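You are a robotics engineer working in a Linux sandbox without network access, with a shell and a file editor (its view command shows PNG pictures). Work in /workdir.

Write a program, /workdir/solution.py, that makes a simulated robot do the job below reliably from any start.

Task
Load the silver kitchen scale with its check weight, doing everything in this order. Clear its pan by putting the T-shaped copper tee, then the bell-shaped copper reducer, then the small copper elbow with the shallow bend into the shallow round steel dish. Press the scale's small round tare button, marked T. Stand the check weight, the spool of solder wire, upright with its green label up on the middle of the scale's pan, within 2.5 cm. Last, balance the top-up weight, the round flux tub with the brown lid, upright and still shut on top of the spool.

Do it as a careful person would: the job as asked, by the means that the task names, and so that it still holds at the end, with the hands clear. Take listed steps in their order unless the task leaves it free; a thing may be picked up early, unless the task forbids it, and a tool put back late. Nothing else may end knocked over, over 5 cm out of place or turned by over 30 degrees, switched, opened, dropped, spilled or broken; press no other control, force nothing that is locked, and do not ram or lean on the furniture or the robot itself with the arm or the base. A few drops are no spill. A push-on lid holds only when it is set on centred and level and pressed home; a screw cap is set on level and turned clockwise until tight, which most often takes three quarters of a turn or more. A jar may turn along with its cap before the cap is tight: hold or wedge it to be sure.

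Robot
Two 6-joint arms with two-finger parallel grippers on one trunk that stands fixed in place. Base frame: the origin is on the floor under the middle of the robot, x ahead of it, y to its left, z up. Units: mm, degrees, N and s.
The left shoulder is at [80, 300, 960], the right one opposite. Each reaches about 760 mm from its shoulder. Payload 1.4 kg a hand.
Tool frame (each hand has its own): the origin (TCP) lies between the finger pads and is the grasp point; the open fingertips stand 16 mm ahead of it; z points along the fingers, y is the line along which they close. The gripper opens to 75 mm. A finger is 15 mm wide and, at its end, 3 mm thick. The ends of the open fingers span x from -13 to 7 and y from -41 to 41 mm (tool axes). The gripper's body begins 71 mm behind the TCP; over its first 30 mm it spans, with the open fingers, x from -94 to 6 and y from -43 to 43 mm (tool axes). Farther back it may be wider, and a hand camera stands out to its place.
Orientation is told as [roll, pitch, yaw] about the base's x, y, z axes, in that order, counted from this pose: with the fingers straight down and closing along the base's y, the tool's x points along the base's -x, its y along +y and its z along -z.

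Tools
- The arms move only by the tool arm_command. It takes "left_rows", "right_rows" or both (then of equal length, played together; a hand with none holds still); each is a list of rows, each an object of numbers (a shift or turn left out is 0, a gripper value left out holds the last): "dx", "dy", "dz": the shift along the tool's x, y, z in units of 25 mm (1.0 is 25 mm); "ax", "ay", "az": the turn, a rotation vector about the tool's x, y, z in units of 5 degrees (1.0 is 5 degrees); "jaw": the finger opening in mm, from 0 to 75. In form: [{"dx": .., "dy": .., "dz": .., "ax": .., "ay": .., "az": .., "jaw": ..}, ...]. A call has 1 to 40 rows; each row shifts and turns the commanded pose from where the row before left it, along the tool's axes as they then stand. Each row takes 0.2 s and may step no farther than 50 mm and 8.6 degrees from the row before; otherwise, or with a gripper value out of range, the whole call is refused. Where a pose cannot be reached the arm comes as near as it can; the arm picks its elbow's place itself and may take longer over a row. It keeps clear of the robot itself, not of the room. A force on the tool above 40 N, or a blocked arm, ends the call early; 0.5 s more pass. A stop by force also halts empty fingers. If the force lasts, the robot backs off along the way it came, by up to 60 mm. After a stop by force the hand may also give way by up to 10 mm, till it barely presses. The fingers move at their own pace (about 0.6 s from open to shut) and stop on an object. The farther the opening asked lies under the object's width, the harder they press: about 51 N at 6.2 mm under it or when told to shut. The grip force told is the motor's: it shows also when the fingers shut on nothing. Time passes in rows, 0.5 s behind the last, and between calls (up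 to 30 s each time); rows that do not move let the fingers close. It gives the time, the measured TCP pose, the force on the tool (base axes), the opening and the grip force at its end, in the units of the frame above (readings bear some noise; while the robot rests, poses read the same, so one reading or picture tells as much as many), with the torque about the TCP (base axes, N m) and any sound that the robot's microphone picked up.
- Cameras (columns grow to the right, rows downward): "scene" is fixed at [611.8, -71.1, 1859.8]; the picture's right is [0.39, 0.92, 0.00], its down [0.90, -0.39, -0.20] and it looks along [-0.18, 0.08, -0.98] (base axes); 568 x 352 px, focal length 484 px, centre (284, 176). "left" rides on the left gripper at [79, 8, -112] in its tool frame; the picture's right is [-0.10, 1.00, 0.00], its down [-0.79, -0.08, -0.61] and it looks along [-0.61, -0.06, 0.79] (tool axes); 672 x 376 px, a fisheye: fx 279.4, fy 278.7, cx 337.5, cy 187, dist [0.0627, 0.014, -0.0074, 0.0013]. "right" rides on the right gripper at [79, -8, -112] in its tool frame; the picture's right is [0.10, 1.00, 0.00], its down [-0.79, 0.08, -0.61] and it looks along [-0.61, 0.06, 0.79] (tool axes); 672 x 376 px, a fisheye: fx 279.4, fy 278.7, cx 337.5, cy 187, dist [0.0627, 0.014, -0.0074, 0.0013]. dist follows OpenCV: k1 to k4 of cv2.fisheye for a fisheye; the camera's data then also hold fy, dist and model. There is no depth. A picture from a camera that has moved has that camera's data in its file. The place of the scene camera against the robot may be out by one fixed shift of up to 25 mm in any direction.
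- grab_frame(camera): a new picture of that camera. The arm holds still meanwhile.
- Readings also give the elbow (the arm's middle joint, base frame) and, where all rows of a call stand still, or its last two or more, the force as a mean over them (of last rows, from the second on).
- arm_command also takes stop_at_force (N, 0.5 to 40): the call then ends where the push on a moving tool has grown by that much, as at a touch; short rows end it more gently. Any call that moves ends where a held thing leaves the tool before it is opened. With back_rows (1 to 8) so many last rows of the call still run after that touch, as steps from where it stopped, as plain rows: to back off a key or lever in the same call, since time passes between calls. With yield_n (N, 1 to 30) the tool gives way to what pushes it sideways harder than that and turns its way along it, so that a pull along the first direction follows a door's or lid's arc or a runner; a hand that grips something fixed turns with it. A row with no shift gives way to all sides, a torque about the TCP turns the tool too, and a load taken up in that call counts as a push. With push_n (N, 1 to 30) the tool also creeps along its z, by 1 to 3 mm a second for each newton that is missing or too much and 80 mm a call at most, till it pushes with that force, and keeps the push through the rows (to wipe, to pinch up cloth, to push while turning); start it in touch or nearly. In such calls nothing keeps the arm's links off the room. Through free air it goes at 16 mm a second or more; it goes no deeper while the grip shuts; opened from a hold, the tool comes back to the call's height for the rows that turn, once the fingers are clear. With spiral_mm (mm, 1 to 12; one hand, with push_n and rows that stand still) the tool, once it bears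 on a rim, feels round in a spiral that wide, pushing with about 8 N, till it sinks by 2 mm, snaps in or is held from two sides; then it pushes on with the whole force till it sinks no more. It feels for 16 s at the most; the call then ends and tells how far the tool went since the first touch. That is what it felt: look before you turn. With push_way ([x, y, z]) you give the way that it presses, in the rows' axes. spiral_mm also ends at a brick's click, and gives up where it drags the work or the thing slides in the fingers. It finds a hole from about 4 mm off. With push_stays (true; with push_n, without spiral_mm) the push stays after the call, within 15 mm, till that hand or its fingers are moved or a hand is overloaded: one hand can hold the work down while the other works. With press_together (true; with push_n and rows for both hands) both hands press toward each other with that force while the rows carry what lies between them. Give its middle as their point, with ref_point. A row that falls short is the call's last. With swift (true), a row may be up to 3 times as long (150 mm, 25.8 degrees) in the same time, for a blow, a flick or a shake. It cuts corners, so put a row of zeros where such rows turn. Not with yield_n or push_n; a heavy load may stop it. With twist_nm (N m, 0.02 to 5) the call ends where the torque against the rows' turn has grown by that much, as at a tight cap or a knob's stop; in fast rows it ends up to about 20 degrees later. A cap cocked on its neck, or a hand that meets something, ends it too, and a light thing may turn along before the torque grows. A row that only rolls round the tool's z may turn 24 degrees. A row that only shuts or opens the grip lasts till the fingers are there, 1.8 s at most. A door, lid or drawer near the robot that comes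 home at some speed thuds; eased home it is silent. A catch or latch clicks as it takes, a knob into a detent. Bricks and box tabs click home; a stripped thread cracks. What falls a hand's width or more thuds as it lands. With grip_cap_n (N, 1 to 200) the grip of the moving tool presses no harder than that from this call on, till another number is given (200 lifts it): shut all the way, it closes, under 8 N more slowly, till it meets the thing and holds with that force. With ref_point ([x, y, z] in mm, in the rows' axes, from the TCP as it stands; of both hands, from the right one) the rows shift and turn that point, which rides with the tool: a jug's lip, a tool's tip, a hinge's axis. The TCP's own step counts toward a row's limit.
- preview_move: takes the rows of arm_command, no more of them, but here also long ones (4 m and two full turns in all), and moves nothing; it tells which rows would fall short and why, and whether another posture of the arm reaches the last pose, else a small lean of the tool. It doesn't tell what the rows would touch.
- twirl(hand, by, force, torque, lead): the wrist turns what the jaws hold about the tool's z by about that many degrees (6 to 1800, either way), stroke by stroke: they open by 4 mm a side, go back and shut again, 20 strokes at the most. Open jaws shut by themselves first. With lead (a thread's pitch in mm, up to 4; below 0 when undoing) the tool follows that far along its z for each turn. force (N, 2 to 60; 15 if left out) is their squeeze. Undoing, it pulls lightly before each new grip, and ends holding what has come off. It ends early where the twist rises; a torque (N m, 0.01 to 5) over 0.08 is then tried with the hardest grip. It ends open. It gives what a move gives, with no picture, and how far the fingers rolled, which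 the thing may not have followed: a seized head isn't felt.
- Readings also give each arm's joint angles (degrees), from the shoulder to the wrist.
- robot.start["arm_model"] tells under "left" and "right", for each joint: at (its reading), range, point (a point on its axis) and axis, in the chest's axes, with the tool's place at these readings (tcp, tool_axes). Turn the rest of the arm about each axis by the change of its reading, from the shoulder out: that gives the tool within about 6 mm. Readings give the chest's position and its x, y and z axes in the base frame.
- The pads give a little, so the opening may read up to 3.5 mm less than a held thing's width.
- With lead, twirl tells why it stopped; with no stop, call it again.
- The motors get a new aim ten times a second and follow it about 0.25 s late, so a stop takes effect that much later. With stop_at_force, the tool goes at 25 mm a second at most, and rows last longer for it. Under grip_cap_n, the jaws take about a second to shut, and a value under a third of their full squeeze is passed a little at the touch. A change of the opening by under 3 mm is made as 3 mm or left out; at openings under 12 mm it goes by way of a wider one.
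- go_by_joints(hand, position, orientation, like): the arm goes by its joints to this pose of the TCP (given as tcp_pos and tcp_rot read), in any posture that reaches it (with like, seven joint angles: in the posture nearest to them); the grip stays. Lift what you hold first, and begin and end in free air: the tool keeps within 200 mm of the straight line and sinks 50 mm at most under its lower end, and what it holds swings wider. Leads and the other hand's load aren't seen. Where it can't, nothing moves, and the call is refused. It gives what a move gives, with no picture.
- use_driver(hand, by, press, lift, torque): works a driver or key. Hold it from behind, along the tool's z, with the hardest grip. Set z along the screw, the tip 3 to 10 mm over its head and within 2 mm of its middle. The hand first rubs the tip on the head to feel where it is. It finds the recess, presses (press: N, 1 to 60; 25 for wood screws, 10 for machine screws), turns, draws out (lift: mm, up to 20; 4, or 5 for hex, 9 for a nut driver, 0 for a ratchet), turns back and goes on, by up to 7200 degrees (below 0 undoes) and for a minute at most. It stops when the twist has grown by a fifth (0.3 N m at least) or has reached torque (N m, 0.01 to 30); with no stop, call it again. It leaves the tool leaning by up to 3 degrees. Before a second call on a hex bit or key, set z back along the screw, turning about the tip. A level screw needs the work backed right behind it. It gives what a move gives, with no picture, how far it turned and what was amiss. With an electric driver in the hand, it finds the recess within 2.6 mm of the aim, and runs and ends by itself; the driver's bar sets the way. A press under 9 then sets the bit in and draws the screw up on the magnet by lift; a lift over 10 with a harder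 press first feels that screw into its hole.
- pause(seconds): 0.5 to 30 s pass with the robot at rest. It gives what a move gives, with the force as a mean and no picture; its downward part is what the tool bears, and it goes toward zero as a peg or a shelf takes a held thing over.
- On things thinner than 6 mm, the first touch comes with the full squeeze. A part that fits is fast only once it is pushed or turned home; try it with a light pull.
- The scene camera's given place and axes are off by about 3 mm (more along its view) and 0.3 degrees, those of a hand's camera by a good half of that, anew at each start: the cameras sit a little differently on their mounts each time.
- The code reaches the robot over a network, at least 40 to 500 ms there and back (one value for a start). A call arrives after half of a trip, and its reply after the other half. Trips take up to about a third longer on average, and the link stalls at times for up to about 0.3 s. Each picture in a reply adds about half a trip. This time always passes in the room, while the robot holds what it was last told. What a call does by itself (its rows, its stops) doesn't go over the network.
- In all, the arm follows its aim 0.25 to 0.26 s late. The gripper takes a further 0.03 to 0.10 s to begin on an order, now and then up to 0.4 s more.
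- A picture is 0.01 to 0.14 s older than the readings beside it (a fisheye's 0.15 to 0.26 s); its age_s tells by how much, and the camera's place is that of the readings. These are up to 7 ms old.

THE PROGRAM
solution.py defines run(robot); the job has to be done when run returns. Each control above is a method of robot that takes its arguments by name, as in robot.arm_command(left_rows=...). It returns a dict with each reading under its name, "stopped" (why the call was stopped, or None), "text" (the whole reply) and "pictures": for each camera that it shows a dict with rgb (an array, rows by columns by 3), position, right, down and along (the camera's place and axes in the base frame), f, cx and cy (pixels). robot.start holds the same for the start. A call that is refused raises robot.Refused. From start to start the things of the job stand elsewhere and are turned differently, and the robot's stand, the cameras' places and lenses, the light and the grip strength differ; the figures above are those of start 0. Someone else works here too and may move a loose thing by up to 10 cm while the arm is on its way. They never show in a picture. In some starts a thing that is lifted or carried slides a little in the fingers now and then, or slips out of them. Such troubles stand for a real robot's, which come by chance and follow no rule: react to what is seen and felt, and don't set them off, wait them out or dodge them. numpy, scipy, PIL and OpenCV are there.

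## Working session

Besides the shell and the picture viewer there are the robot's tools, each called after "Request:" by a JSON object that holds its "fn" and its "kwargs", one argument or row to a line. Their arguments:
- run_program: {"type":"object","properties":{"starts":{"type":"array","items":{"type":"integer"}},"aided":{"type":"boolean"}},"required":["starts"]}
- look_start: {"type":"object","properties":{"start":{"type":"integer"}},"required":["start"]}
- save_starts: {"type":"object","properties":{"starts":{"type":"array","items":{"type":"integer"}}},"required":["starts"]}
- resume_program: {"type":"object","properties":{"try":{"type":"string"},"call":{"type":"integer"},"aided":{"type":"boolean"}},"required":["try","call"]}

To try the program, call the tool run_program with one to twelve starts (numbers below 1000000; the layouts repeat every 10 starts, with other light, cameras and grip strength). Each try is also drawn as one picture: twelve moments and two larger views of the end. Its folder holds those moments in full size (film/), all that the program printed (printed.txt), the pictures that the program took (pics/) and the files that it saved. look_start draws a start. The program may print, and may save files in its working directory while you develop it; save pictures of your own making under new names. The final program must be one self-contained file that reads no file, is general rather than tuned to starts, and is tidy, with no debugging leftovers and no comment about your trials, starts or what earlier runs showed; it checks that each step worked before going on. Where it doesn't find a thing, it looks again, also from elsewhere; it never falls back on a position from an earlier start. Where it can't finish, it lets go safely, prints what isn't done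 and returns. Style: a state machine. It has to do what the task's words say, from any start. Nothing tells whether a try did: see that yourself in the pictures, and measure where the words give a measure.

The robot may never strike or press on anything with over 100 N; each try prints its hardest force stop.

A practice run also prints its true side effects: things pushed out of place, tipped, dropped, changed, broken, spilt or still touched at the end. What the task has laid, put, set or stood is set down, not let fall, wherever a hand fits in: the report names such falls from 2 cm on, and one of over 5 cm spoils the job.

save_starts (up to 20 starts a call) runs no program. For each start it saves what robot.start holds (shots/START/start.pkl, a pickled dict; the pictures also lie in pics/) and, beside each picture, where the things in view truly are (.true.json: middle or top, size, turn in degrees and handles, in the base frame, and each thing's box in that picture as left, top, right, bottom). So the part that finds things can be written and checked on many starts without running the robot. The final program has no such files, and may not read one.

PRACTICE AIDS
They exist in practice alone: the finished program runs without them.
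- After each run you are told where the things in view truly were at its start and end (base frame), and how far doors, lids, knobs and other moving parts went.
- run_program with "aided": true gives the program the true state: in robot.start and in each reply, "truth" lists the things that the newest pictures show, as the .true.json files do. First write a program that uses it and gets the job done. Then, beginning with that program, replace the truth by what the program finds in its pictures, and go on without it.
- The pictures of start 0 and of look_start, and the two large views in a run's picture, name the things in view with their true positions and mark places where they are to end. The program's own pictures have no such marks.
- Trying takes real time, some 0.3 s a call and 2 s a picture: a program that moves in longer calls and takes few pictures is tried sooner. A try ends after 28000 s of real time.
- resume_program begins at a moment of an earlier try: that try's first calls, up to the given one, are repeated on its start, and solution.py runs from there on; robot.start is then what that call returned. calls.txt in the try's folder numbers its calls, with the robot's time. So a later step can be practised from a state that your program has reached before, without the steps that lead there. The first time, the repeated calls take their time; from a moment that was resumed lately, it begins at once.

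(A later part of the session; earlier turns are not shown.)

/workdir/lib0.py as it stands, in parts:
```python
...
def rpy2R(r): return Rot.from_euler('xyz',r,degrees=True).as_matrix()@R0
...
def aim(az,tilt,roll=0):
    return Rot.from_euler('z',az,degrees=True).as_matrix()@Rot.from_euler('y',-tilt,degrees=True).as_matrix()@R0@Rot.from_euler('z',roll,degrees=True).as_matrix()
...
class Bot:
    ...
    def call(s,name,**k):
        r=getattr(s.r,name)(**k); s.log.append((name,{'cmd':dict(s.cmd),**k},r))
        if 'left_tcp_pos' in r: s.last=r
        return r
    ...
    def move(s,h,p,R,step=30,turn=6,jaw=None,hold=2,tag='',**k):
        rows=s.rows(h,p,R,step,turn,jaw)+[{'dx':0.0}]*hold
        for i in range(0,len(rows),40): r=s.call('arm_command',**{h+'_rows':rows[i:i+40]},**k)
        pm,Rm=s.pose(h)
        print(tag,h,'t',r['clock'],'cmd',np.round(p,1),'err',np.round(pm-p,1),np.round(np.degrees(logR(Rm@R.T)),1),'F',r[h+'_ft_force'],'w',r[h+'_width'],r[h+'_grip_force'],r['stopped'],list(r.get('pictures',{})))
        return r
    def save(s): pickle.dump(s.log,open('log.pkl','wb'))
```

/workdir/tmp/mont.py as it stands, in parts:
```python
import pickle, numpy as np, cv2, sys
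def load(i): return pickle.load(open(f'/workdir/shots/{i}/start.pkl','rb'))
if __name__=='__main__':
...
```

Request:
{"fn": "run_program", "kwargs": {
  "starts": [0],
  "aided": true
}}

```text
start 0: the program ran to its end; ended at 21 s after 11 calls; force stops 0; side effects: none; picture: runs/002_start0/film.png
truly, at the start (base frame, mm): copper tee middle [608.0, 67.0, 919.0], turned 90.0 degrees; steel parts dish middle [646.0, 214.0, 911.0], turned 170.0 degrees; copper reducer coupling middle [619.0, -33.0, 942.0], turned -18.0 degrees; shallow copper elbow middle [545.0, 75.0, 917.0], turned 90.0 degrees; kitchen scale tare button middle [474.0, -35.0, 909.0], slid to -0.0 (shut 0.0, open 2.0); solder wire spool middle [556.0, -214.0, 911.0], turned 90.0 degrees; kitchen scale pan top [578.0, 20.0, 908.0], turned -90.0 degrees; flux tub middle [460.0, 210.0, 908.0], turned 90.0 degrees; flux tub lid middle [460.0, 210.0, 924.0], turned 90.0 degrees; eighth bend of the thin copper strip middle [420.0, 541.0, 890.0], turned to -0.0 degrees (shut 0.0, open 70.0); seventh bend of the thin copper strip middle [457.0, 542.0, 890.0], turned to -0.0 degrees (shut 0.0, open 70.0); sixth bend of the thin copper strip middle [493.0, 542.0, 890.0], turned to -0.0 degrees (shut 0.0, open 70.0); fifth bend of the thin copper strip middle [529.0, 543.0, 890.0], turned to -0.0 degrees (shut 0.0, open 70.0); thin copper strip middle [565.0, 543.0, 890.0], turned 90.0 degrees; kitchen scale middle [560.0, 20.0, 899.0], turned -90.0 degrees; fourth bend of the thin copper strip middle [601.0, 544.0, 890.0], turned to -0.0 degrees (shut 0.0, open 70.0)
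truly, at the end (base frame, mm): copper tee middle [608.0, 67.0, 919.0], turned 90.0 degrees; steel parts dish middle [646.0, 214.0, 911.0], turned 170.0 degrees; copper reducer coupling middle [619.0, -33.0, 942.0], turned -18.0 degrees; shallow copper elbow middle [545.0, 75.0, 917.0], turned 90.0 degrees; kitchen scale tare button middle [474.0, -35.0, 909.0], slid to -0.0 (shut 0.0, open 2.0); solder wire spool middle [556.0, -214.0, 911.0], turned 90.0 degrees; kitchen scale pan top [578.0, 20.0, 908.0], turned -90.0 degrees; flux tub middle [460.0, 210.0, 908.0], turned 90.0 degrees; kitchen scale middle [560.0, 20.0, 899.0], turned -90.0 degrees; flux tub lid middle [460.0, 210.0, 924.0], turned 90.0 degrees; tape measure middle [710.0, -180.0, 923.0], turned 120.0 degrees; scouring pad middle [900.0, 0.0, 894.0], turned 90.0 degrees; steel bench block middle [915.0, 190.0, 902.0], turned 96.0 degrees; marker pen middle [870.0, -150.0, 899.0], turned 160.0 degrees
truly, parts that move: kitchen scale tare button slides from 0 (shut) to 2 (open) mm: -0 at the start, -0 to -0 on the way, -0 at the end; eighth bend of the thin copper strip turns from 0 (shut) to 70 (open) degrees: -0 at the start, -0 to -0 on the way, -0 at the end; seventh bend of the thin copper strip turns from 0 (shut) to 70 (open) degrees: -0 at the start, -0 to -0 on the way, -0 at the end; sixth bend of the thin copper strip turns from 0 (shut) to 70 (open) degrees: -0 at the start, -0 to -0 on the way, -0 at the end; fifth bend of the thin copper strip turns from 0 (shut) to 70 (open) degrees: -0 at the start, -0 to -0 on the way, -0 at the end; fourth bend of the thin copper strip turns from 0 (shut) to 70 (open) degrees: -0 at the start, -0 to -0 on the way, -0 at the end
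0, -33.0, 942.0], 'size': [44.0, 44.0, 68.0], 'yaw': -18.0, 'tilt': 0, 'foot_top_z': [908.0, 976.0]}, {'name': 'shallow copper elbow', 'centre': [545.0, 75.0, 917.0], 'size': [29.0, 18.0, 39.0], 'yaw': 90.0, 'tilt': 90, 'foot_top_z': [908.0, 926.0]}, {'name': 'kitchen scale tare button', 'centre': [474.0, -35.0, 909.0], 'handles': [[474.0, -35.0, 911.0]], 'moves': 'slides', 'axis': [0.0, 0.0, -1.0], 'now': -0.0, 'shut_open': [0.0, 2.0]}, {'name': 'solder wire spool', 'centre': [556.0, -214.0, 911.0], 'size': [58.0, 124.0, 42.0], 'yaw': 90.0, 'tilt': 0, 'foot_top_z': [890.0, 932.0]}, {'name': 'kitchen scale pan', 'top': [578.0, 20.0, 908.0], 'size': [146.0, 140.0], 'yaw': -90.0}, {'name': 'flux tub', 'centre': [460.0, 210.0, 908.0], 'size': [68.0, 68.0, 35.0], 'yaw': 90.0, 'tilt': 0, 'foot_top_z': [890.0, 925.0]}, {'name': 'kitchen scale', 'centre': [560.0, 20.0, 899.0], 'size': [170.0, 220.0, 18.0], 'yaw': -90.0, 'tilt': 0, 'foot_top_z': [890.0, 908.0]}, {'name': 'flux tub lid', 'centre': [460.0, 210.0, 924.0], 'size': [76.0, 76.0, 10.0], 'yaw': 90.0, 'tilt': 0, 'foot_top_z': [919.0, 929.0]}, {'name': 'tape measure', 'centre': [710.0, -180.0, 923.0], 'size': [72.0, 32.0, 67.0], 'yaw': 120.0, 'tilt': 1, 'foot_top_z': [890.0, 957.0]}, {'name': 'scouring pad', 'centre': [900.0, 0.0, 894.0], 'size': [100.0, 65.0, 9.0], 'yaw': 90.0, 'tilt': 0, 'foot_top_z': [890.0, 899.0]}, {'name': 'steel bench block', 'centre': [915.0, 190.0, 902.0], 'size': [127.0, 127.0, 25.0], 'yaw': 96.0, 'tilt': 0, 'foot_top_z': [890.0, 915.0]}, {'name': 'marker pen', 'centre': [870.0, -150.0, 899.0], 'size': [135.0, 20.0, 18.0], 'yaw': 160.0, 'tilt': 0, 'foot_top_z': [890.0, 908.0]}], 'pictures': {}}
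taken
clock: 1.8
left_tcp_pos: [305.7, 297.7, 1002.0]
left_tcp_rot: [-0.4, 0.4, -0.4]
left_ft_force: [-0.4, 0.6, -1.7]
left_mean force: [-1.15, -0.16, -1.84]
left_moment: [-0.01, -0.03, -0.01]
left_width: 75.0
left_grip_force: 0.0
left_joint angles: [0.3, 4.3, 0.0, 95.2, 80.9, 89.6, -0.1]
left_elbow: [99.9, 300.1, 1223.0]
right_tcp_pos: [306.4, -300.0, 884.4]
right_tcp_rot: [0.4, -0.2, -0.1]
right_ft_force: [1.1, -0.1, 1.0]
right_mean force: [-0.03, -0.17, 0.01]
right_moment: [0.0, -0.01, 0.0]
right_width: 75.0
right_grip_force: 0.0
right_joint angles: [-0.2, 7.9, 0.0, 118.3, 53.6, 89.6, -0.2]
right_elbow: [115.9, -300.1, 1221.0]
left joints allow a turn about the tool's z of: [120.0, -120.0]
chest position: [-0.1, 0.0, 960.2]
chest axes: [[1.0, 0.0, 0.0], [0.0, 1.0, 0.0], [0.0, 0.0, 1.0]]
```

```bash
cd /workdir; ls runs runs/002_start0 runs/002_start0/pics; cut -c1-260 runs/002_start0/printed.txt | head -14; cat runs/002_start0/calls.txt | cut -c1-200
```

```text
runs:
002_start0

runs/002_start0:
calls.txt
film
film.png
log.pkl
pics
printed.txt
solution.py

runs/002_start0/pics:
000_left.json
000_left.png
000_right.json
000_right.png
000_scene.json
000_scene.png
014_scene.json
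014_scene.png
 left t 1.8 cmd [ 306.3  298.  1005.2] err [-0.6 -0.3 -3.2] [-0.1  0.6  0. ] F [-0.4, 0.6, -1.7] w 75.0 0.0 None []
 left t 3.5 cmd [ 370  210 1005] err [-1.1  0.3  1.4] [-0.2 -0.3  0.2] F [-4.8, 1.4, -2.0] w 75.0 0.0 None []
 left t 5.5 cmd [ 450  100 1010] err [0.  1.1 2.7] [-0.4 -0.2  0.3] F [0.8, 0.0, 0.9] w 75.0 0.1 None []
 left t 7.2 cmd [ 450  100 1010] err [ 1.2 -0.3 -3. ] [0.3 0.6 0.2] F [4.4, -2.1, 1.6] w 75.0 0.1 None []
 left t 8.5 cmd [ 500   80 1000] err [-0.6 -1.   7.6] [-0.5 -0.8  0. ] F [0.3, -0.2, 1.5] w 75.0 0.2 None []
 right t 10.3 cmd [ 306.4 -299.9 1004.4] err [-2.2 -0.1 -4.2] [ 0.   0.9 -0.1] F [0.3, -0.2, -1.5] w 75.0 0.1 None []
 right t 12.9 cmd [ 470 -150 1005] err [-3.6 -1.2  1.9] [ 0.6  0.3 -0.3] F [-3.8, -2.1, -2.9] w 75.0 0.0 None []
 right t 17.1 cmd [ 400 -100 1020] err [ 0.7  0.2 -2.2] [ 0.1  0.6 -0.2] F [2.1, 2.1, 1.0] w 75.0 0.1 None []
 right t 21.1 cmd [ 400 -100 1020] err [ 0.3  0.5 -1.1] [-0.4  0.1  0.1] F [2.1, 1.5, 1.5] w 75.0 0.0 None []
{'stopped': None, 'text': 'every row is in reach', 'every row is in reach': '', 'truth': [{'name': 'copper tee', 'centre': [608.0, 67.0, 919.0], 'size': [39.0, 25.0, 58.0], 'yaw': 90.0, 'tilt': 93, 'foot_top_z': [903.0, 935.0]}, {'name': 'steel parts dish', 'c
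taken
clock: 1.8
left_tcp_pos: [305.7, 297.7, 1002.0]
left_tcp_rot: [-0.4, 0.4, -0.4]
1 1.8 s arm_command
2 3.5 s arm_command
3 5.5 s arm_command
4 7.2 s arm_command
5 8.5 s arm_command
6 10.3 s arm_command
7 12.9 s arm_command
8 17.1 s arm_command
9 21.1 s arm_command
10 21.1 s preview_move
11 21.2 s grab_frame
```

View /workdir/runs/002_start0/film.png

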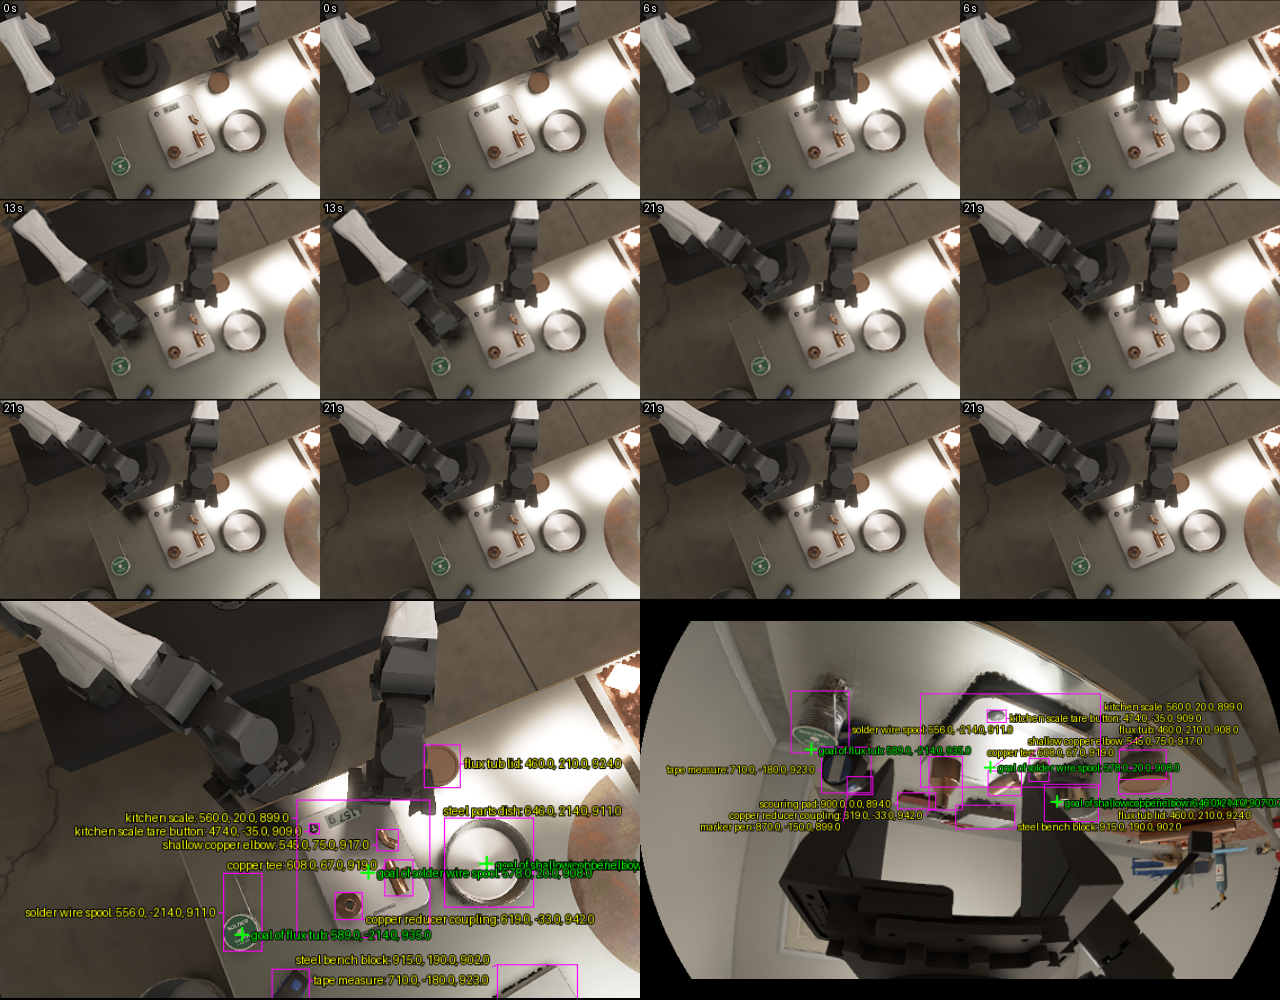

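```bash
cd /workdir; cat > ex1.py <<'E'

def run(robot):
    b=Bot(robot)
    g=lambda c:b.call('grab_frame',camera=c)
    try:
        p,R=b.cmd['left']
        b.move('left',p+[0,0,120],R); g('left')
        b.move('left',[370,210,1005],aim(-16,0)); g('left')
        b.move('left',[400,210,960],aim(0,30)); g('left')
        b.move('left',[370,210,920],aim(0,45)); g('left')
        b.move('left',[370,210,1010],aim(0,20))
        b.move('left',[420,120,1010],aim(-27,12)); g('left')
        b.move('left',[450,100,1010],aim(-27,35)); g('left')
        b.move('left',[520,80,1000],aim(-27,35)); g('left')
        b.move('left',[560,70,960],aim(-27,40)); g('left')
        b.move('left',[520,200,1020],aim(-10,30)); g('left')
        b.move('left',[400,50,1080],aim(-40,50)); g('left'); g('scene')
        p,R=b.cmd['right']
        b.move('right',p+[0,0,120],R); g('right')
        b.move('right',[450,-200,1005],aim(15,15)); g('right')
        b.move('right',[350,-120,1080],aim(40,45)); g('right'); g('left')
        b.move('left',[400,50,1080],aim(-40,50,90)); g('right'); g('left')
        b.move('left',[400,50,1080],aim(-40,50,-90)); g('right'); g('left');g('scene')
    finally:
        b.save()
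E
cat lib0.py ex1.py > solution.py
cat > tmp/sheet.py <<'E'
import sys,glob,cv2,numpy as np
d=sys.argv[1]; fs=sorted(glob.glob(d+'/pics/*.png'))
sel=[int(a) for a in sys.argv[3].split(',')] if len(sys.argv)>3 and sys.argv[3]!='all' else range(len(fs))
cols=int(sys.argv[4]) if len(sys.argv)>4 else 2
ims=[]
for k in sel:
    im=cv2.imread(fs[k])
    if 'scene' not in fs[k]: im=im[::-1,::-1].copy()
    c=np.zeros((376,672,3),np.uint8); c[:im.shape[0],:im.shape[1]]=im
    cv2.putText(c,f'{k} '+fs[k].split('/')[-1][:-4],(5,20),0,0.6,(0,255,255),2); ims.append(c)
while len(ims)%cols: ims.append(ims[0]*0)
cv2.imwrite(sys.argv[2],np.vstack([np.hstack(ims[i:i+cols]) for i in range(0,len(ims),cols)]))
print(len(fs))
E
```

```text
(no output)
```

Request:
{"fn": "run_program", "kwargs": {
  "starts": [0]
}}

```text
start 0: the program ran to its end; ended at 40 s after 36 calls; force stops 0; side effects: none; picture: runs/003_start0/film.png
truly, at the start (base frame, mm): copper tee middle [608.0, 67.0, 919.0], turned 90.0 degrees; steel parts dish middle [646.0, 214.0, 911.0], turned 170.0 degrees; copper reducer coupling middle [619.0, -33.0, 942.0], turned -18.0 degrees; shallow copper elbow middle [545.0, 75.0, 917.0], turned 90.0 degrees; kitchen scale tare button middle [474.0, -35.0, 909.0], slid to -0.0 (shut 0.0, open 2.0); solder wire spool middle [556.0, -214.0, 911.0], turned 90.0 degrees; kitchen scale pan top [578.0, 20.0, 908.0], turned -90.0 degrees; flux tub middle [460.0, 210.0, 908.0], turned 90.0 degrees; flux tub lid middle [460.0, 210.0, 924.0], turned 90.0 degrees; eighth bend of the thin copper strip middle [420.0, 541.0, 890.0], turned to -0.0 degrees (shut 0.0, open 70.0); seventh bend of the thin copper strip middle [457.0, 542.0, 890.0],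 turned to -0.0 degrees (shut 0.0, open 70.0); sixth bend of the thin copper strip middle [493.0, 542.0, 890.0], turned to -0.0 degrees (shut 0.0, open 70.0); fifth bend of the thin copper strip middle [529.0, 543.0, 890.0], turned to -0.0 degrees (shut 0.0, open 70.0); thin copper strip middle [565.0, 543.0, 890.0], turned 90.0 degrees; kitchen scale middle [560.0, 20.0, 899.0], turned -90.0 degrees; fourth bend of the thin copper strip middle [601.0, 544.0, 890.0], turned to -0.0 degrees (shut 0.0, open 70.0)
truly, at the end (base frame, mm): copper tee middle [608.0, 67.0, 919.0], turned 90.0 degrees; steel parts dish middle [646.0, 214.0, 911.0], turned 170.0 degrees; copper reducer coupling middle [619.0, -33.0, 942.0], turned -18.0 degrees; shallow copper elbow middle [545.0, 75.0, 917.0], turned 90.0 degrees; kitchen scale tare button middle [474.0, -35.0, 909.0], slid to -0.0 (shut 0.0, open 2.0); solder wire spool middle [556.0, -214.0, 911.0], turned 90.0 degrees; kitchen scale pan top [578.0, 20.0, 908.0], turned -90.0 degrees; flux tub middle [460.0, 210.0, 908.0], turned 90.0 degrees; flux tub lid middle [460.0, 210.0, 924.0], turned 90.0 degrees; kitchen scale middle [560.0, 20.0, 899.0], turned -90.0 degrees; tape measure middle [710.0, -180.0, 923.0], turned 120.0 degrees
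truly, parts that move: kitchen scale tare button slides from 0 (shut) to 2 (open) mm: -0 at the start, -0 to -0 on the way, -0 at the end; eighth bend of the thin copper strip turns from 0 (shut) to 70 (open) degrees: -0 at the start, -0 to -0 on the way, -0 at the end; seventh bend of the thin copper strip turns from 0 (shut) to 70 (open) degrees: -0 at the start, -0 to -0 on the way, -0 at the end; sixth bend of the thin copper strip turns from 0 (shut) to 70 (open) degrees: -0 at the start, -0 to -0 on the way, -0 at the end; fifth bend of the thin copper strip turns from 0 (shut) to 70 (open) degrees: -0 at the start, -0 to -0 on the way, -0 at the end; fourth bend of the thin copper strip turns from 0 (shut) to 70 (open) degrees: -0 at the start, -0 to -0 on the way, -0 at the end
 left t 1.8 cmd [ 306.3  298.  1005.2] err [-0.6 -0.3 -3.2] [-0.1  0.6  0. ] F [-0.4, 0.6, -1.7] w 75.0 0.0 None []
 left t 3.7 cmd [ 370  210 1005] err [-1.   0.4  1.6] [-0.2 -0.5  0.3] F [-4.6, 1.5, -2.5] w 75.0 0.0 None []
 left t 5.9 cmd [400 210 960] err [ 0.6  0.1 -1.4] [-0.1  0.6 -0.3] F [3.0, -0.9, 0.3] w 75.0 0.0 None []
 left t 7.6 cmd [370 210 920] err [ 0.1 -0.3 -0.1] [ 0.1  0.4 -0.2] F [2.7, -1.0, 0.9] w 75.0 0.1 None []
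 left t 9.7 cmd [ 370  210 1010] err [-2.2  0.5 -0.5] [ 0.1 -0.2  0. ] F [-3.9, 0.7, -2.4] w 75.0 0.2 None []
 left t 11.7 cmd [ 420  120 1010] err [-0.2  2.8  1.9] [ 0.  -0.4  0.3] F [-3.4, 2.3, -2.2] w 75.0 0.0 None []
 left t 13.6 cmd [ 450  100 1010] err [ 1.2  0.2 -2.9] [0.2 0.7 0.2] F [4.6, -1.4, 1.2] w 75.0 0.1 None []
 left t 15.3 cmd [ 520   80 1000] err [-0.5  0.   3.5] [-0.1 -0.6  0.2] F [-6.7, 1.6, -2.0] w 75.0 0.0 None []
 left t 16.8 cmd [560  70 960] err [-0.5 -0.5  8.5] [-0.2 -0.7  0.1] F [-0.3, -0.4, 1.8] w 75.0 0.1 None []
 left t 18.8 cmd [ 520  200 1020] err [ 0.4 -0.6 -9. ] [ 0.2  0.9 -0.4] F [0.9, -0.7, -0.4] w 75.0 0.0 None []
 left t 21.3 cmd [ 400   50 1080] err [ 1.6  0.7 -2.3] [0.2 0.5 0.3] F [2.5, -1.3, 1.9] w 75.0 0.0 None []
 right t 23.3 cmd [ 306.4 -299.9 1004.4] err [-0.8  0.1 -3.9] [ 0.   0.7 -0.1] F [0.4, 0.0, -1.8] w 75.0 0.1 None []
 right t 25.6 cmd [ 450 -200 1005] err [-3.1 -0.7  1.1] [ 0.2  0.4 -0.3] F [-5.4, -1.9, -2.9] w 75.0 0.1 None []
 right t 28.1 cmd [ 350 -120 1080] err [ 0.3 -1.2 -1.4] [ 0.1  0.5 -0.5] F [1.3, 0.0, 2.5] w 75.0 0.1 None []
 left t 32.3 cmd [ 400   50 1080] err [ 1.5 -1.3 -1.3] [-0.1  0.7  0.3] F [3.4, -2.2, 2.4] w 75.0 0.0 None []
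 left t 39.5 cmd [ 400   50 1080] err [ 0.4 -0.9 -3. ] [ 0.7  0.1 -0.2] F [2.0, -2.3, 2.0] w 75.0 0.2 None []
```

```bash
cd /workdir; ls runs/003_start0/pics/*.png | wc -l; python3 tmp/sheet.py runs/003_start0 tmp/s1.png 4,5,6,7,8,9,10,11; python3 tmp/sheet.py runs/003_start0 tmp/s2.png 15,16,17,18,20,22
```

```text
23
23
23
```

View /workdir/tmp/s1.png

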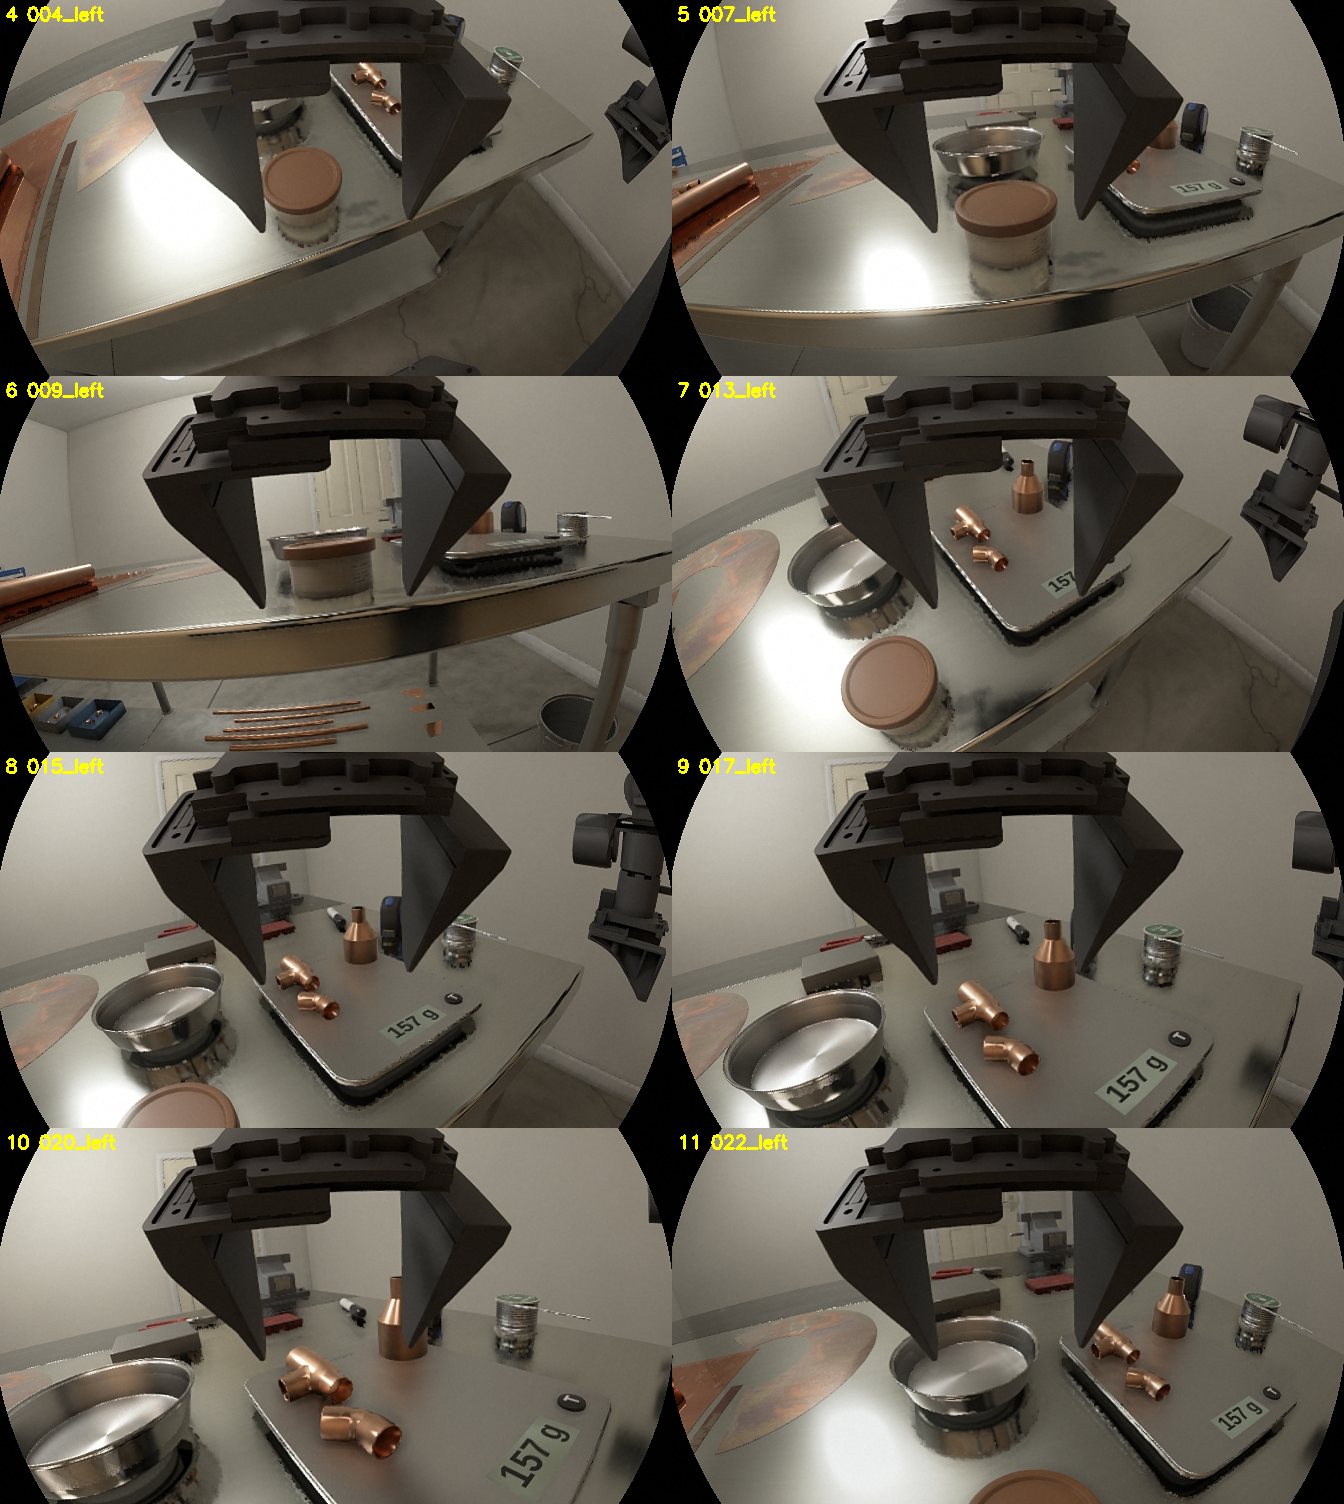

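View /workdir/tmp/s2.png

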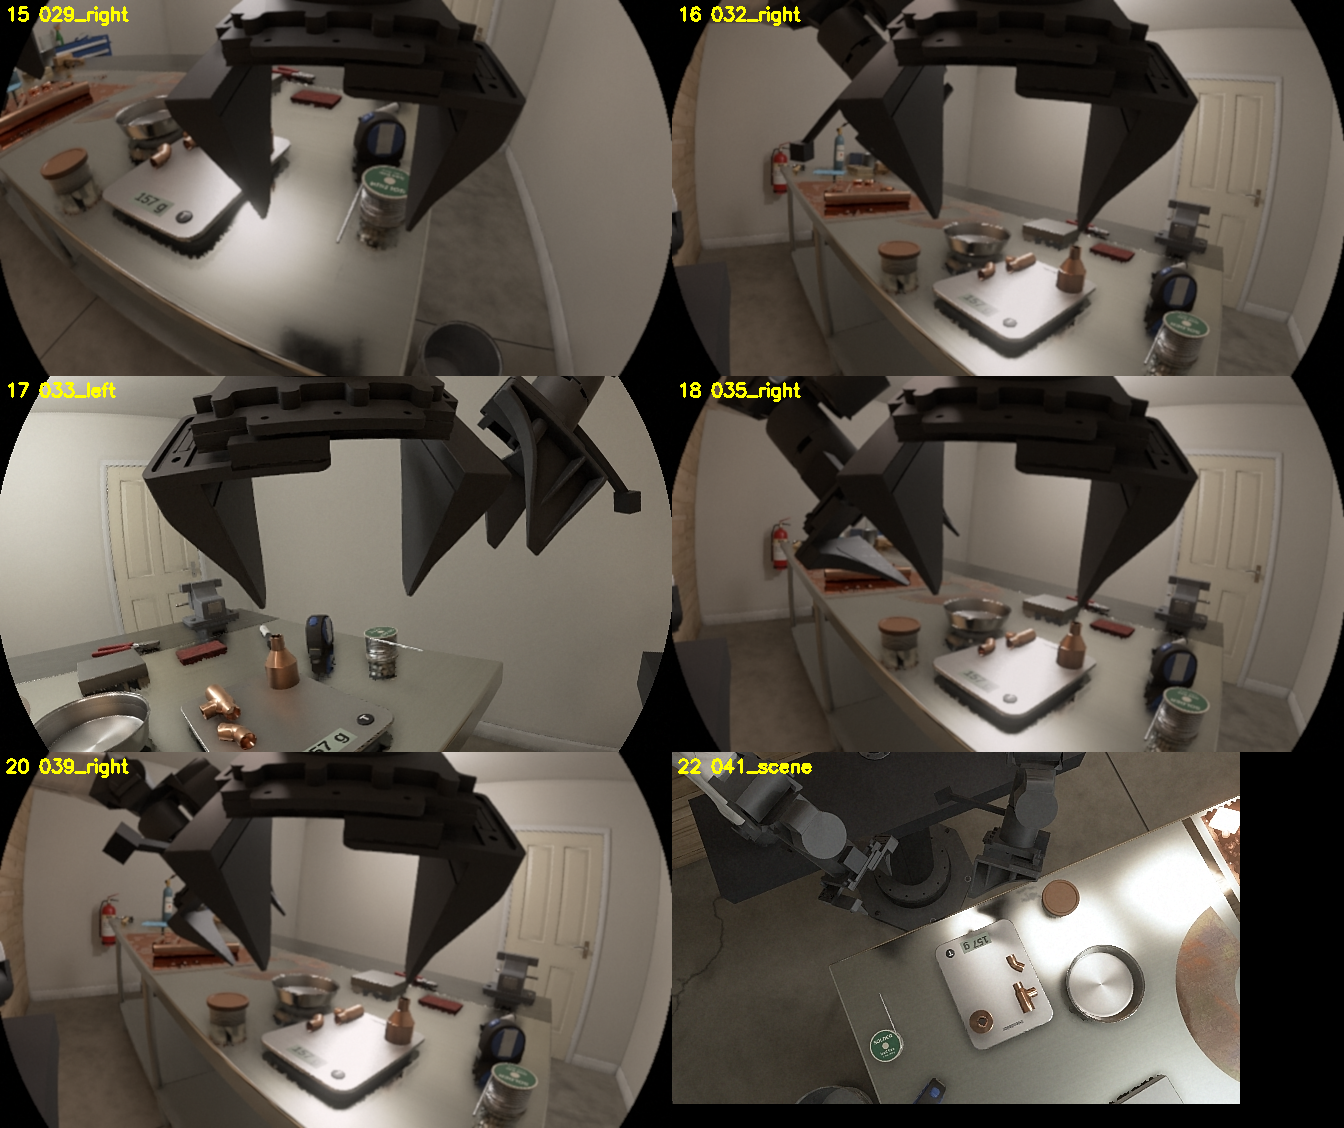

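```bash
cd /workdir; cat > cam0.py <<'E'
import numpy as np, cv2
class Cam:
    def __init__(s,pic):
        s.img=pic.get('rgb'); s.p=np.array(pic['position'],float)
        M=np.array([pic['right'],pic['down'],pic['along']],float).T
        u,_,v=np.linalg.svd(M); s.R=u@v
        s.f=np.array([pic['f'],pic.get('fy',pic['f'])]); s.c=np.array([pic['cx'],pic['cy']])
        s.k=np.array(pic['dist']) if pic.get('model')=='fisheye' else None
    def local(s,Q):
        if s.k is None: return Q[...,:2]/Q[...,2:]*s.f+s.c
        r=np.maximum(np.hypot(Q[...,0],Q[...,1]),1e-9); t=np.arctan2(r,Q[...,2]); t2=t*t
        td=t*(1+t2*(s.k[0]+t2*(s.k[1]+t2*(s.k[2]+t2*s.k[3]))))
        return Q[...,:2]*(td/r)[...,None]*s.f+s.c
    def proj(s,P): return s.local((np.asarray(P,float)-s.p)@s.R)
    def ray(s,uv):
        x=(np.asarray(uv,float)-s.c)/s.f
        if s.k is None: d=np.concatenate([x,np.ones_like(x[...,:1])],-1)
        else:
            td=np.maximum(np.linalg.norm(x,axis=-1),1e-9); t=td.copy()
            for _ in range(12):
                t2=t*t; t=td/(1+t2*(s.k[0]+t2*(s.k[1]+t2*(s.k[2]+t2*s.k[3]))))
            d=np.concatenate([x*(np.sin(t)/td)[...,None],np.cos(t)[...,None]],-1)
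        d=d@s.R.T
        return d/np.linalg.norm(d,axis=-1,keepdims=True)
    def hit(s,uv,z):
        d=s.ray(uv); return s.p+d*((z-s.p[2])/d[...,2])[...,None]
    def plane(s,o,ex,ey,w,h):
        X,Y=np.meshgrid(np.arange(w)-(w-1)/2,np.arange(h)-(h-1)/2)
        uv=s.proj(np.array(o)+X[...,None]*np.array(ex)+Y[...,None]*np.array(ey)).astype(np.float32)
        return cv2.remap(s.img,uv[...,0],uv[...,1],cv2.INTER_CUBIC)
E
cat > tmp/z1.py <<'E'
import sys; sys.path.insert(0,'/workdir')
from lib0 import *; from cam0 import *
L=pickle.load(open('/workdir/runs/003_start0/log.pkl','rb'))
G=[(r,list(r['pictures'].values())[0],list(r['pictures'])[0]) for n,k,r in L if n=='grab_frame']
print(G[0][0].keys())
for i,(r,p,c) in enumerate(G): print(i+3,c,p['position'],p['age_s'])
# reading before picture 17
idx=[i for i,(n,k,r) in enumerate(L) if n=='grab_frame'][17-3]
r=[x[2] for x in L[:idx] if 'right_tcp_pos' in x[2]][-1]
p=np.array(r['right_tcp_pos']);R=rpy2R(r['right_tcp_rot'])
C=Cam(G[17-3][1]); print((C.p-p)@R)
a=C.plane(p+R@[-10,41,-60],R[:,0]*0.4,R[:,2]*0.4,640,560)
a=(255*(a/255.)**0.55).astype(np.uint8)
for x in range(-120,121,20): cv2.putText(a,str(x),(int(320+(x+10)/0.4)-8,555),0,0.35,(255,255,0),1); cv2.line(a,(int(320+(x+10)/0.4),535),(int(320+(x+10)/0.4),545),(255,255,0))
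for z in range(-160,50,20): cv2.putText(a,str(z),(0,int(280+(z+60)/0.4)+3),0,0.35,(255,255,0),1)
C=Cam(G[6-3][1])
b=C.plane([460,210,910],[0,-0.2,0],[0,0,-0.2],640,560); b=(255*(b/255.)**0.7).astype(np.uint8)
cv2.imwrite('/workdir/tmp/z.png',np.hstack([a,b])[:,:,::-1])
E
python3 tmp/z1.py
```

```text
dict_keys(['stopped', 'text', 'taken', 'pictures'])
3 left [ 227.9  306.8 1115.7] 0.174
4 left [ 294.5  239.7 1119.2] 0.171
5 left [ 276.7  218.8 1018.6] 0.159
6 left [235.1 217.9 945.4] 0.178
7 left [ 332.8  174.6 1105.8] 0.186
8 left [ 340.2  165.4 1056.1] 0.173
9 left [ 407.4  145.2 1049.5] 0.179
10 left [ 444.3  136.5 1003.1] 0.164
11 left [ 400.1  229.  1071.7] 0.162
12 left [ 301.1  144.  1091.6] 0.16
13 scene [ 611.8  -71.1 1859.8] 0.109
14 right [ 227.9 -308.2 1114.1] 0.217
15 right [ 347.8 -235.3 1095.3] 0.215
16 right [ 251.  -213.4 1103.4] 0.224
17 left [ 301.   144.1 1091.5] 0.165
18 right [ 250.9 -213.3 1103.3] 0.219
19 left [ 390.7  161.4 1157.9] 0.18
20 right [ 250.8 -213.3 1103.1] 0.221
21 left [ 279.9   46.9 1144.5] 0.172
22 scene [ 611.8  -71.1 1859.8] 0.121
[-100.80900586  236.25623101   83.6751316 ]
```

View /workdir/tmp/z.png

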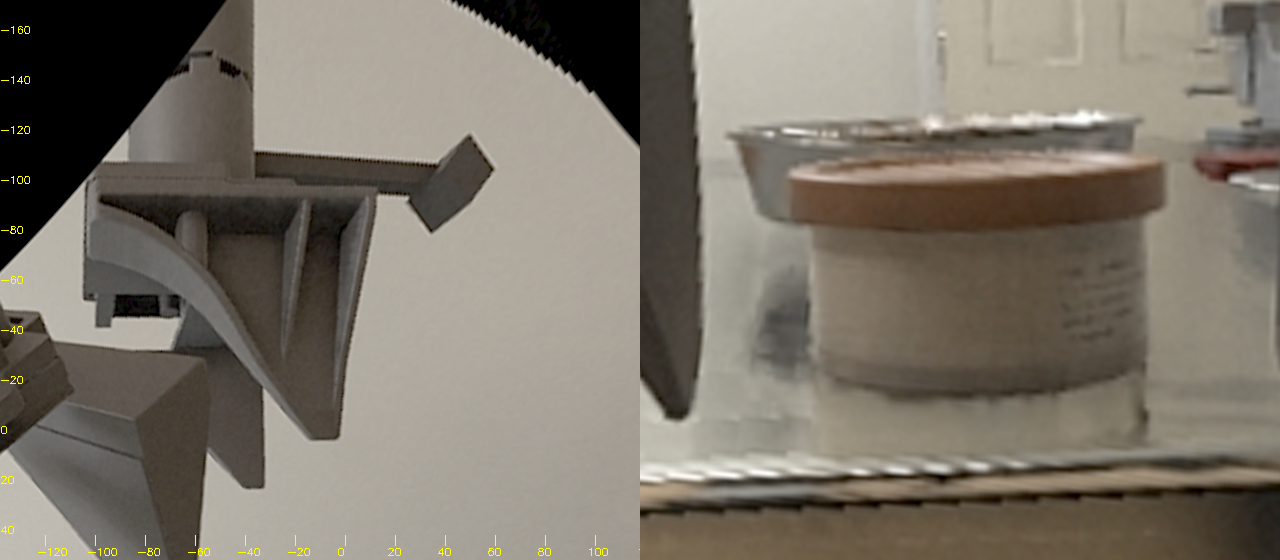

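```bash
cd /workdir
cat > tmp/o1.py <<'E'
import sys; sys.path.insert(0,'/workdir')
from lib0 import *; from cam0 import *; import json
ims=[]
for i in (0,3,5,6,8,9,12,13):
    s=pickle.load(open(f'/workdir/shots/{i}/start.pkl','rb'))
    T={t['name']:t for t in json.load(open(f'/workdir/shots/{i}/pics/000_scene.true.json'))['things']}
    C=Cam(s['pictures']['scene'])
    o=np.array(T['kitchen scale pan']['top'])-[18,0,0]
    a=C.plane(o,[0,-0.7,0],[-0.7,0,0],320,400)
    cv2.drawMarker(a,(160+int(55/.7),200+int(86/.7)),(255,0,255),0,8)
    cv2.putText(a,str(i),(5,20),0,0.6,(255,255,0),2)
    ims.append(a)
cv2.imwrite('/workdir/tmp/z.png',np.vstack([np.hstack(ims[:4]),np.hstack(ims[4:])])[:,:,::-1])
E
python3 tmp/o1.py
```

```text
(no output)
```

View /workdir/tmp/z.png

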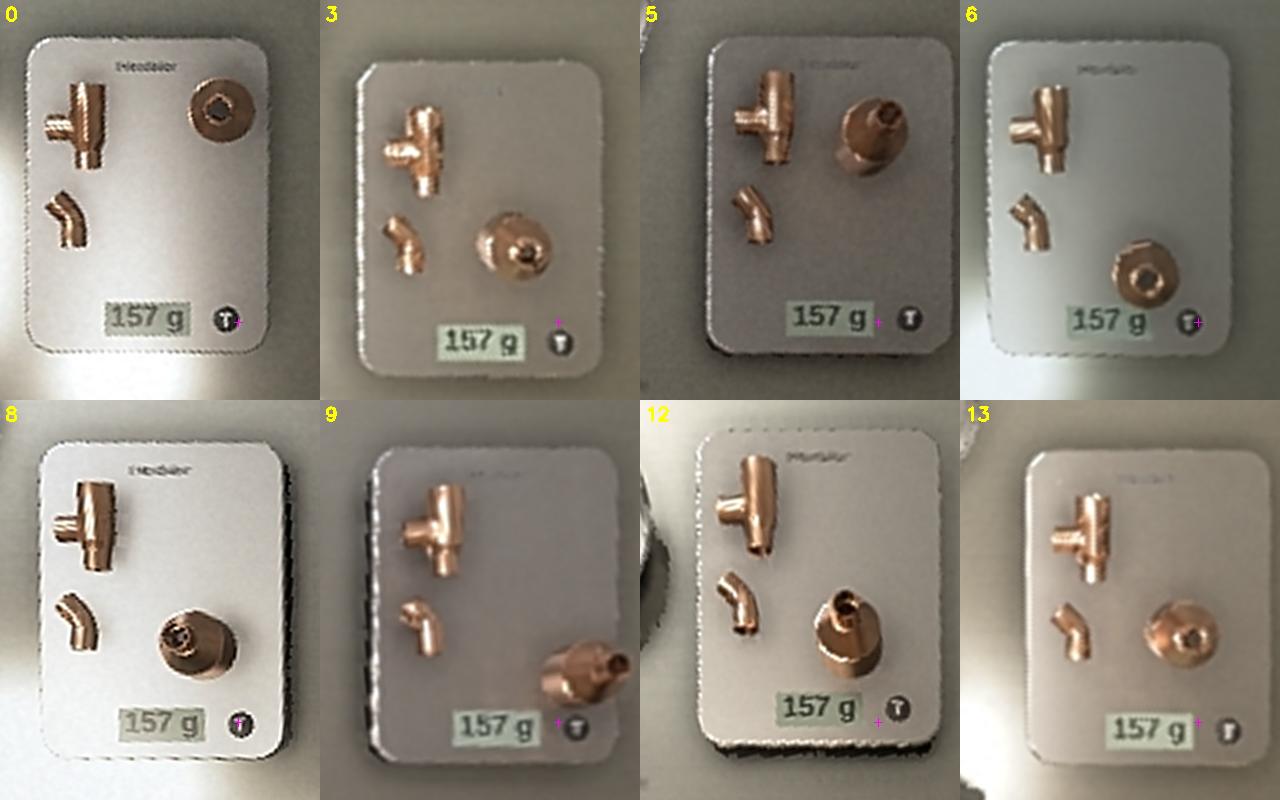

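```bash
cd /workdir; cat > tmp/z2.py <<'E'
import sys; sys.path.insert(0,'/workdir')
from lib0 import *; from cam0 import *
L=pickle.load(open('/workdir/runs/003_start0/log.pkl','rb'))
G=[list(r['pictures'].values())[0] for n,k,r in L if n=='grab_frame']
def rr(hx,hy,r,z,o):
    P=[]
    for k,(sx,sy) in enumerate(((1,1),(-1,1),(-1,-1),(1,-1))):
        for a in np.linspace(0,90,6)+90*k: P.append([sx*(hx-r)+r*np.cos(np.radians(a)),sy*(hy-r)+r*np.sin(np.radians(a)),z])
    P=np.array(P+P[:1])+o
    return np.concatenate([np.linspace(a,b,8) for a,b in zip(P[:-1],P[1:])])
ims=[]
for k in (9,10):
    C=Cam(G[k-3]); S=2.5
    im=cv2.resize(C.img,None,fx=S,fy=S,interpolation=cv2.INTER_CUBIC)
    for P in (rr(110,85,18,908,[560,20,0]),rr(12,30,0.1,908,[474,20,0]),rr(9,9,9,911,[474,-35,0]),rr(38,38,38,929,[460,210,0]),rr(74,74,74,932,[646,214,0]),rr(29,29,29,932,[589,-214,0]),rr(22,22,22,908,[619,-33,0]),rr(9,9,9,976,[619,-33,0])):
        cv2.polylines(im,[np.int32((C.proj(P)+.5)*S)],False,(255,0,255),1)
    ims.append(im[::-1,::-1][340:,60:1560])
cv2.imwrite('/workdir/tmp/z.png',np.vstack(ims)[:,:,::-1])
E
python3 tmp/z2.py
```

```text
(no output)
```

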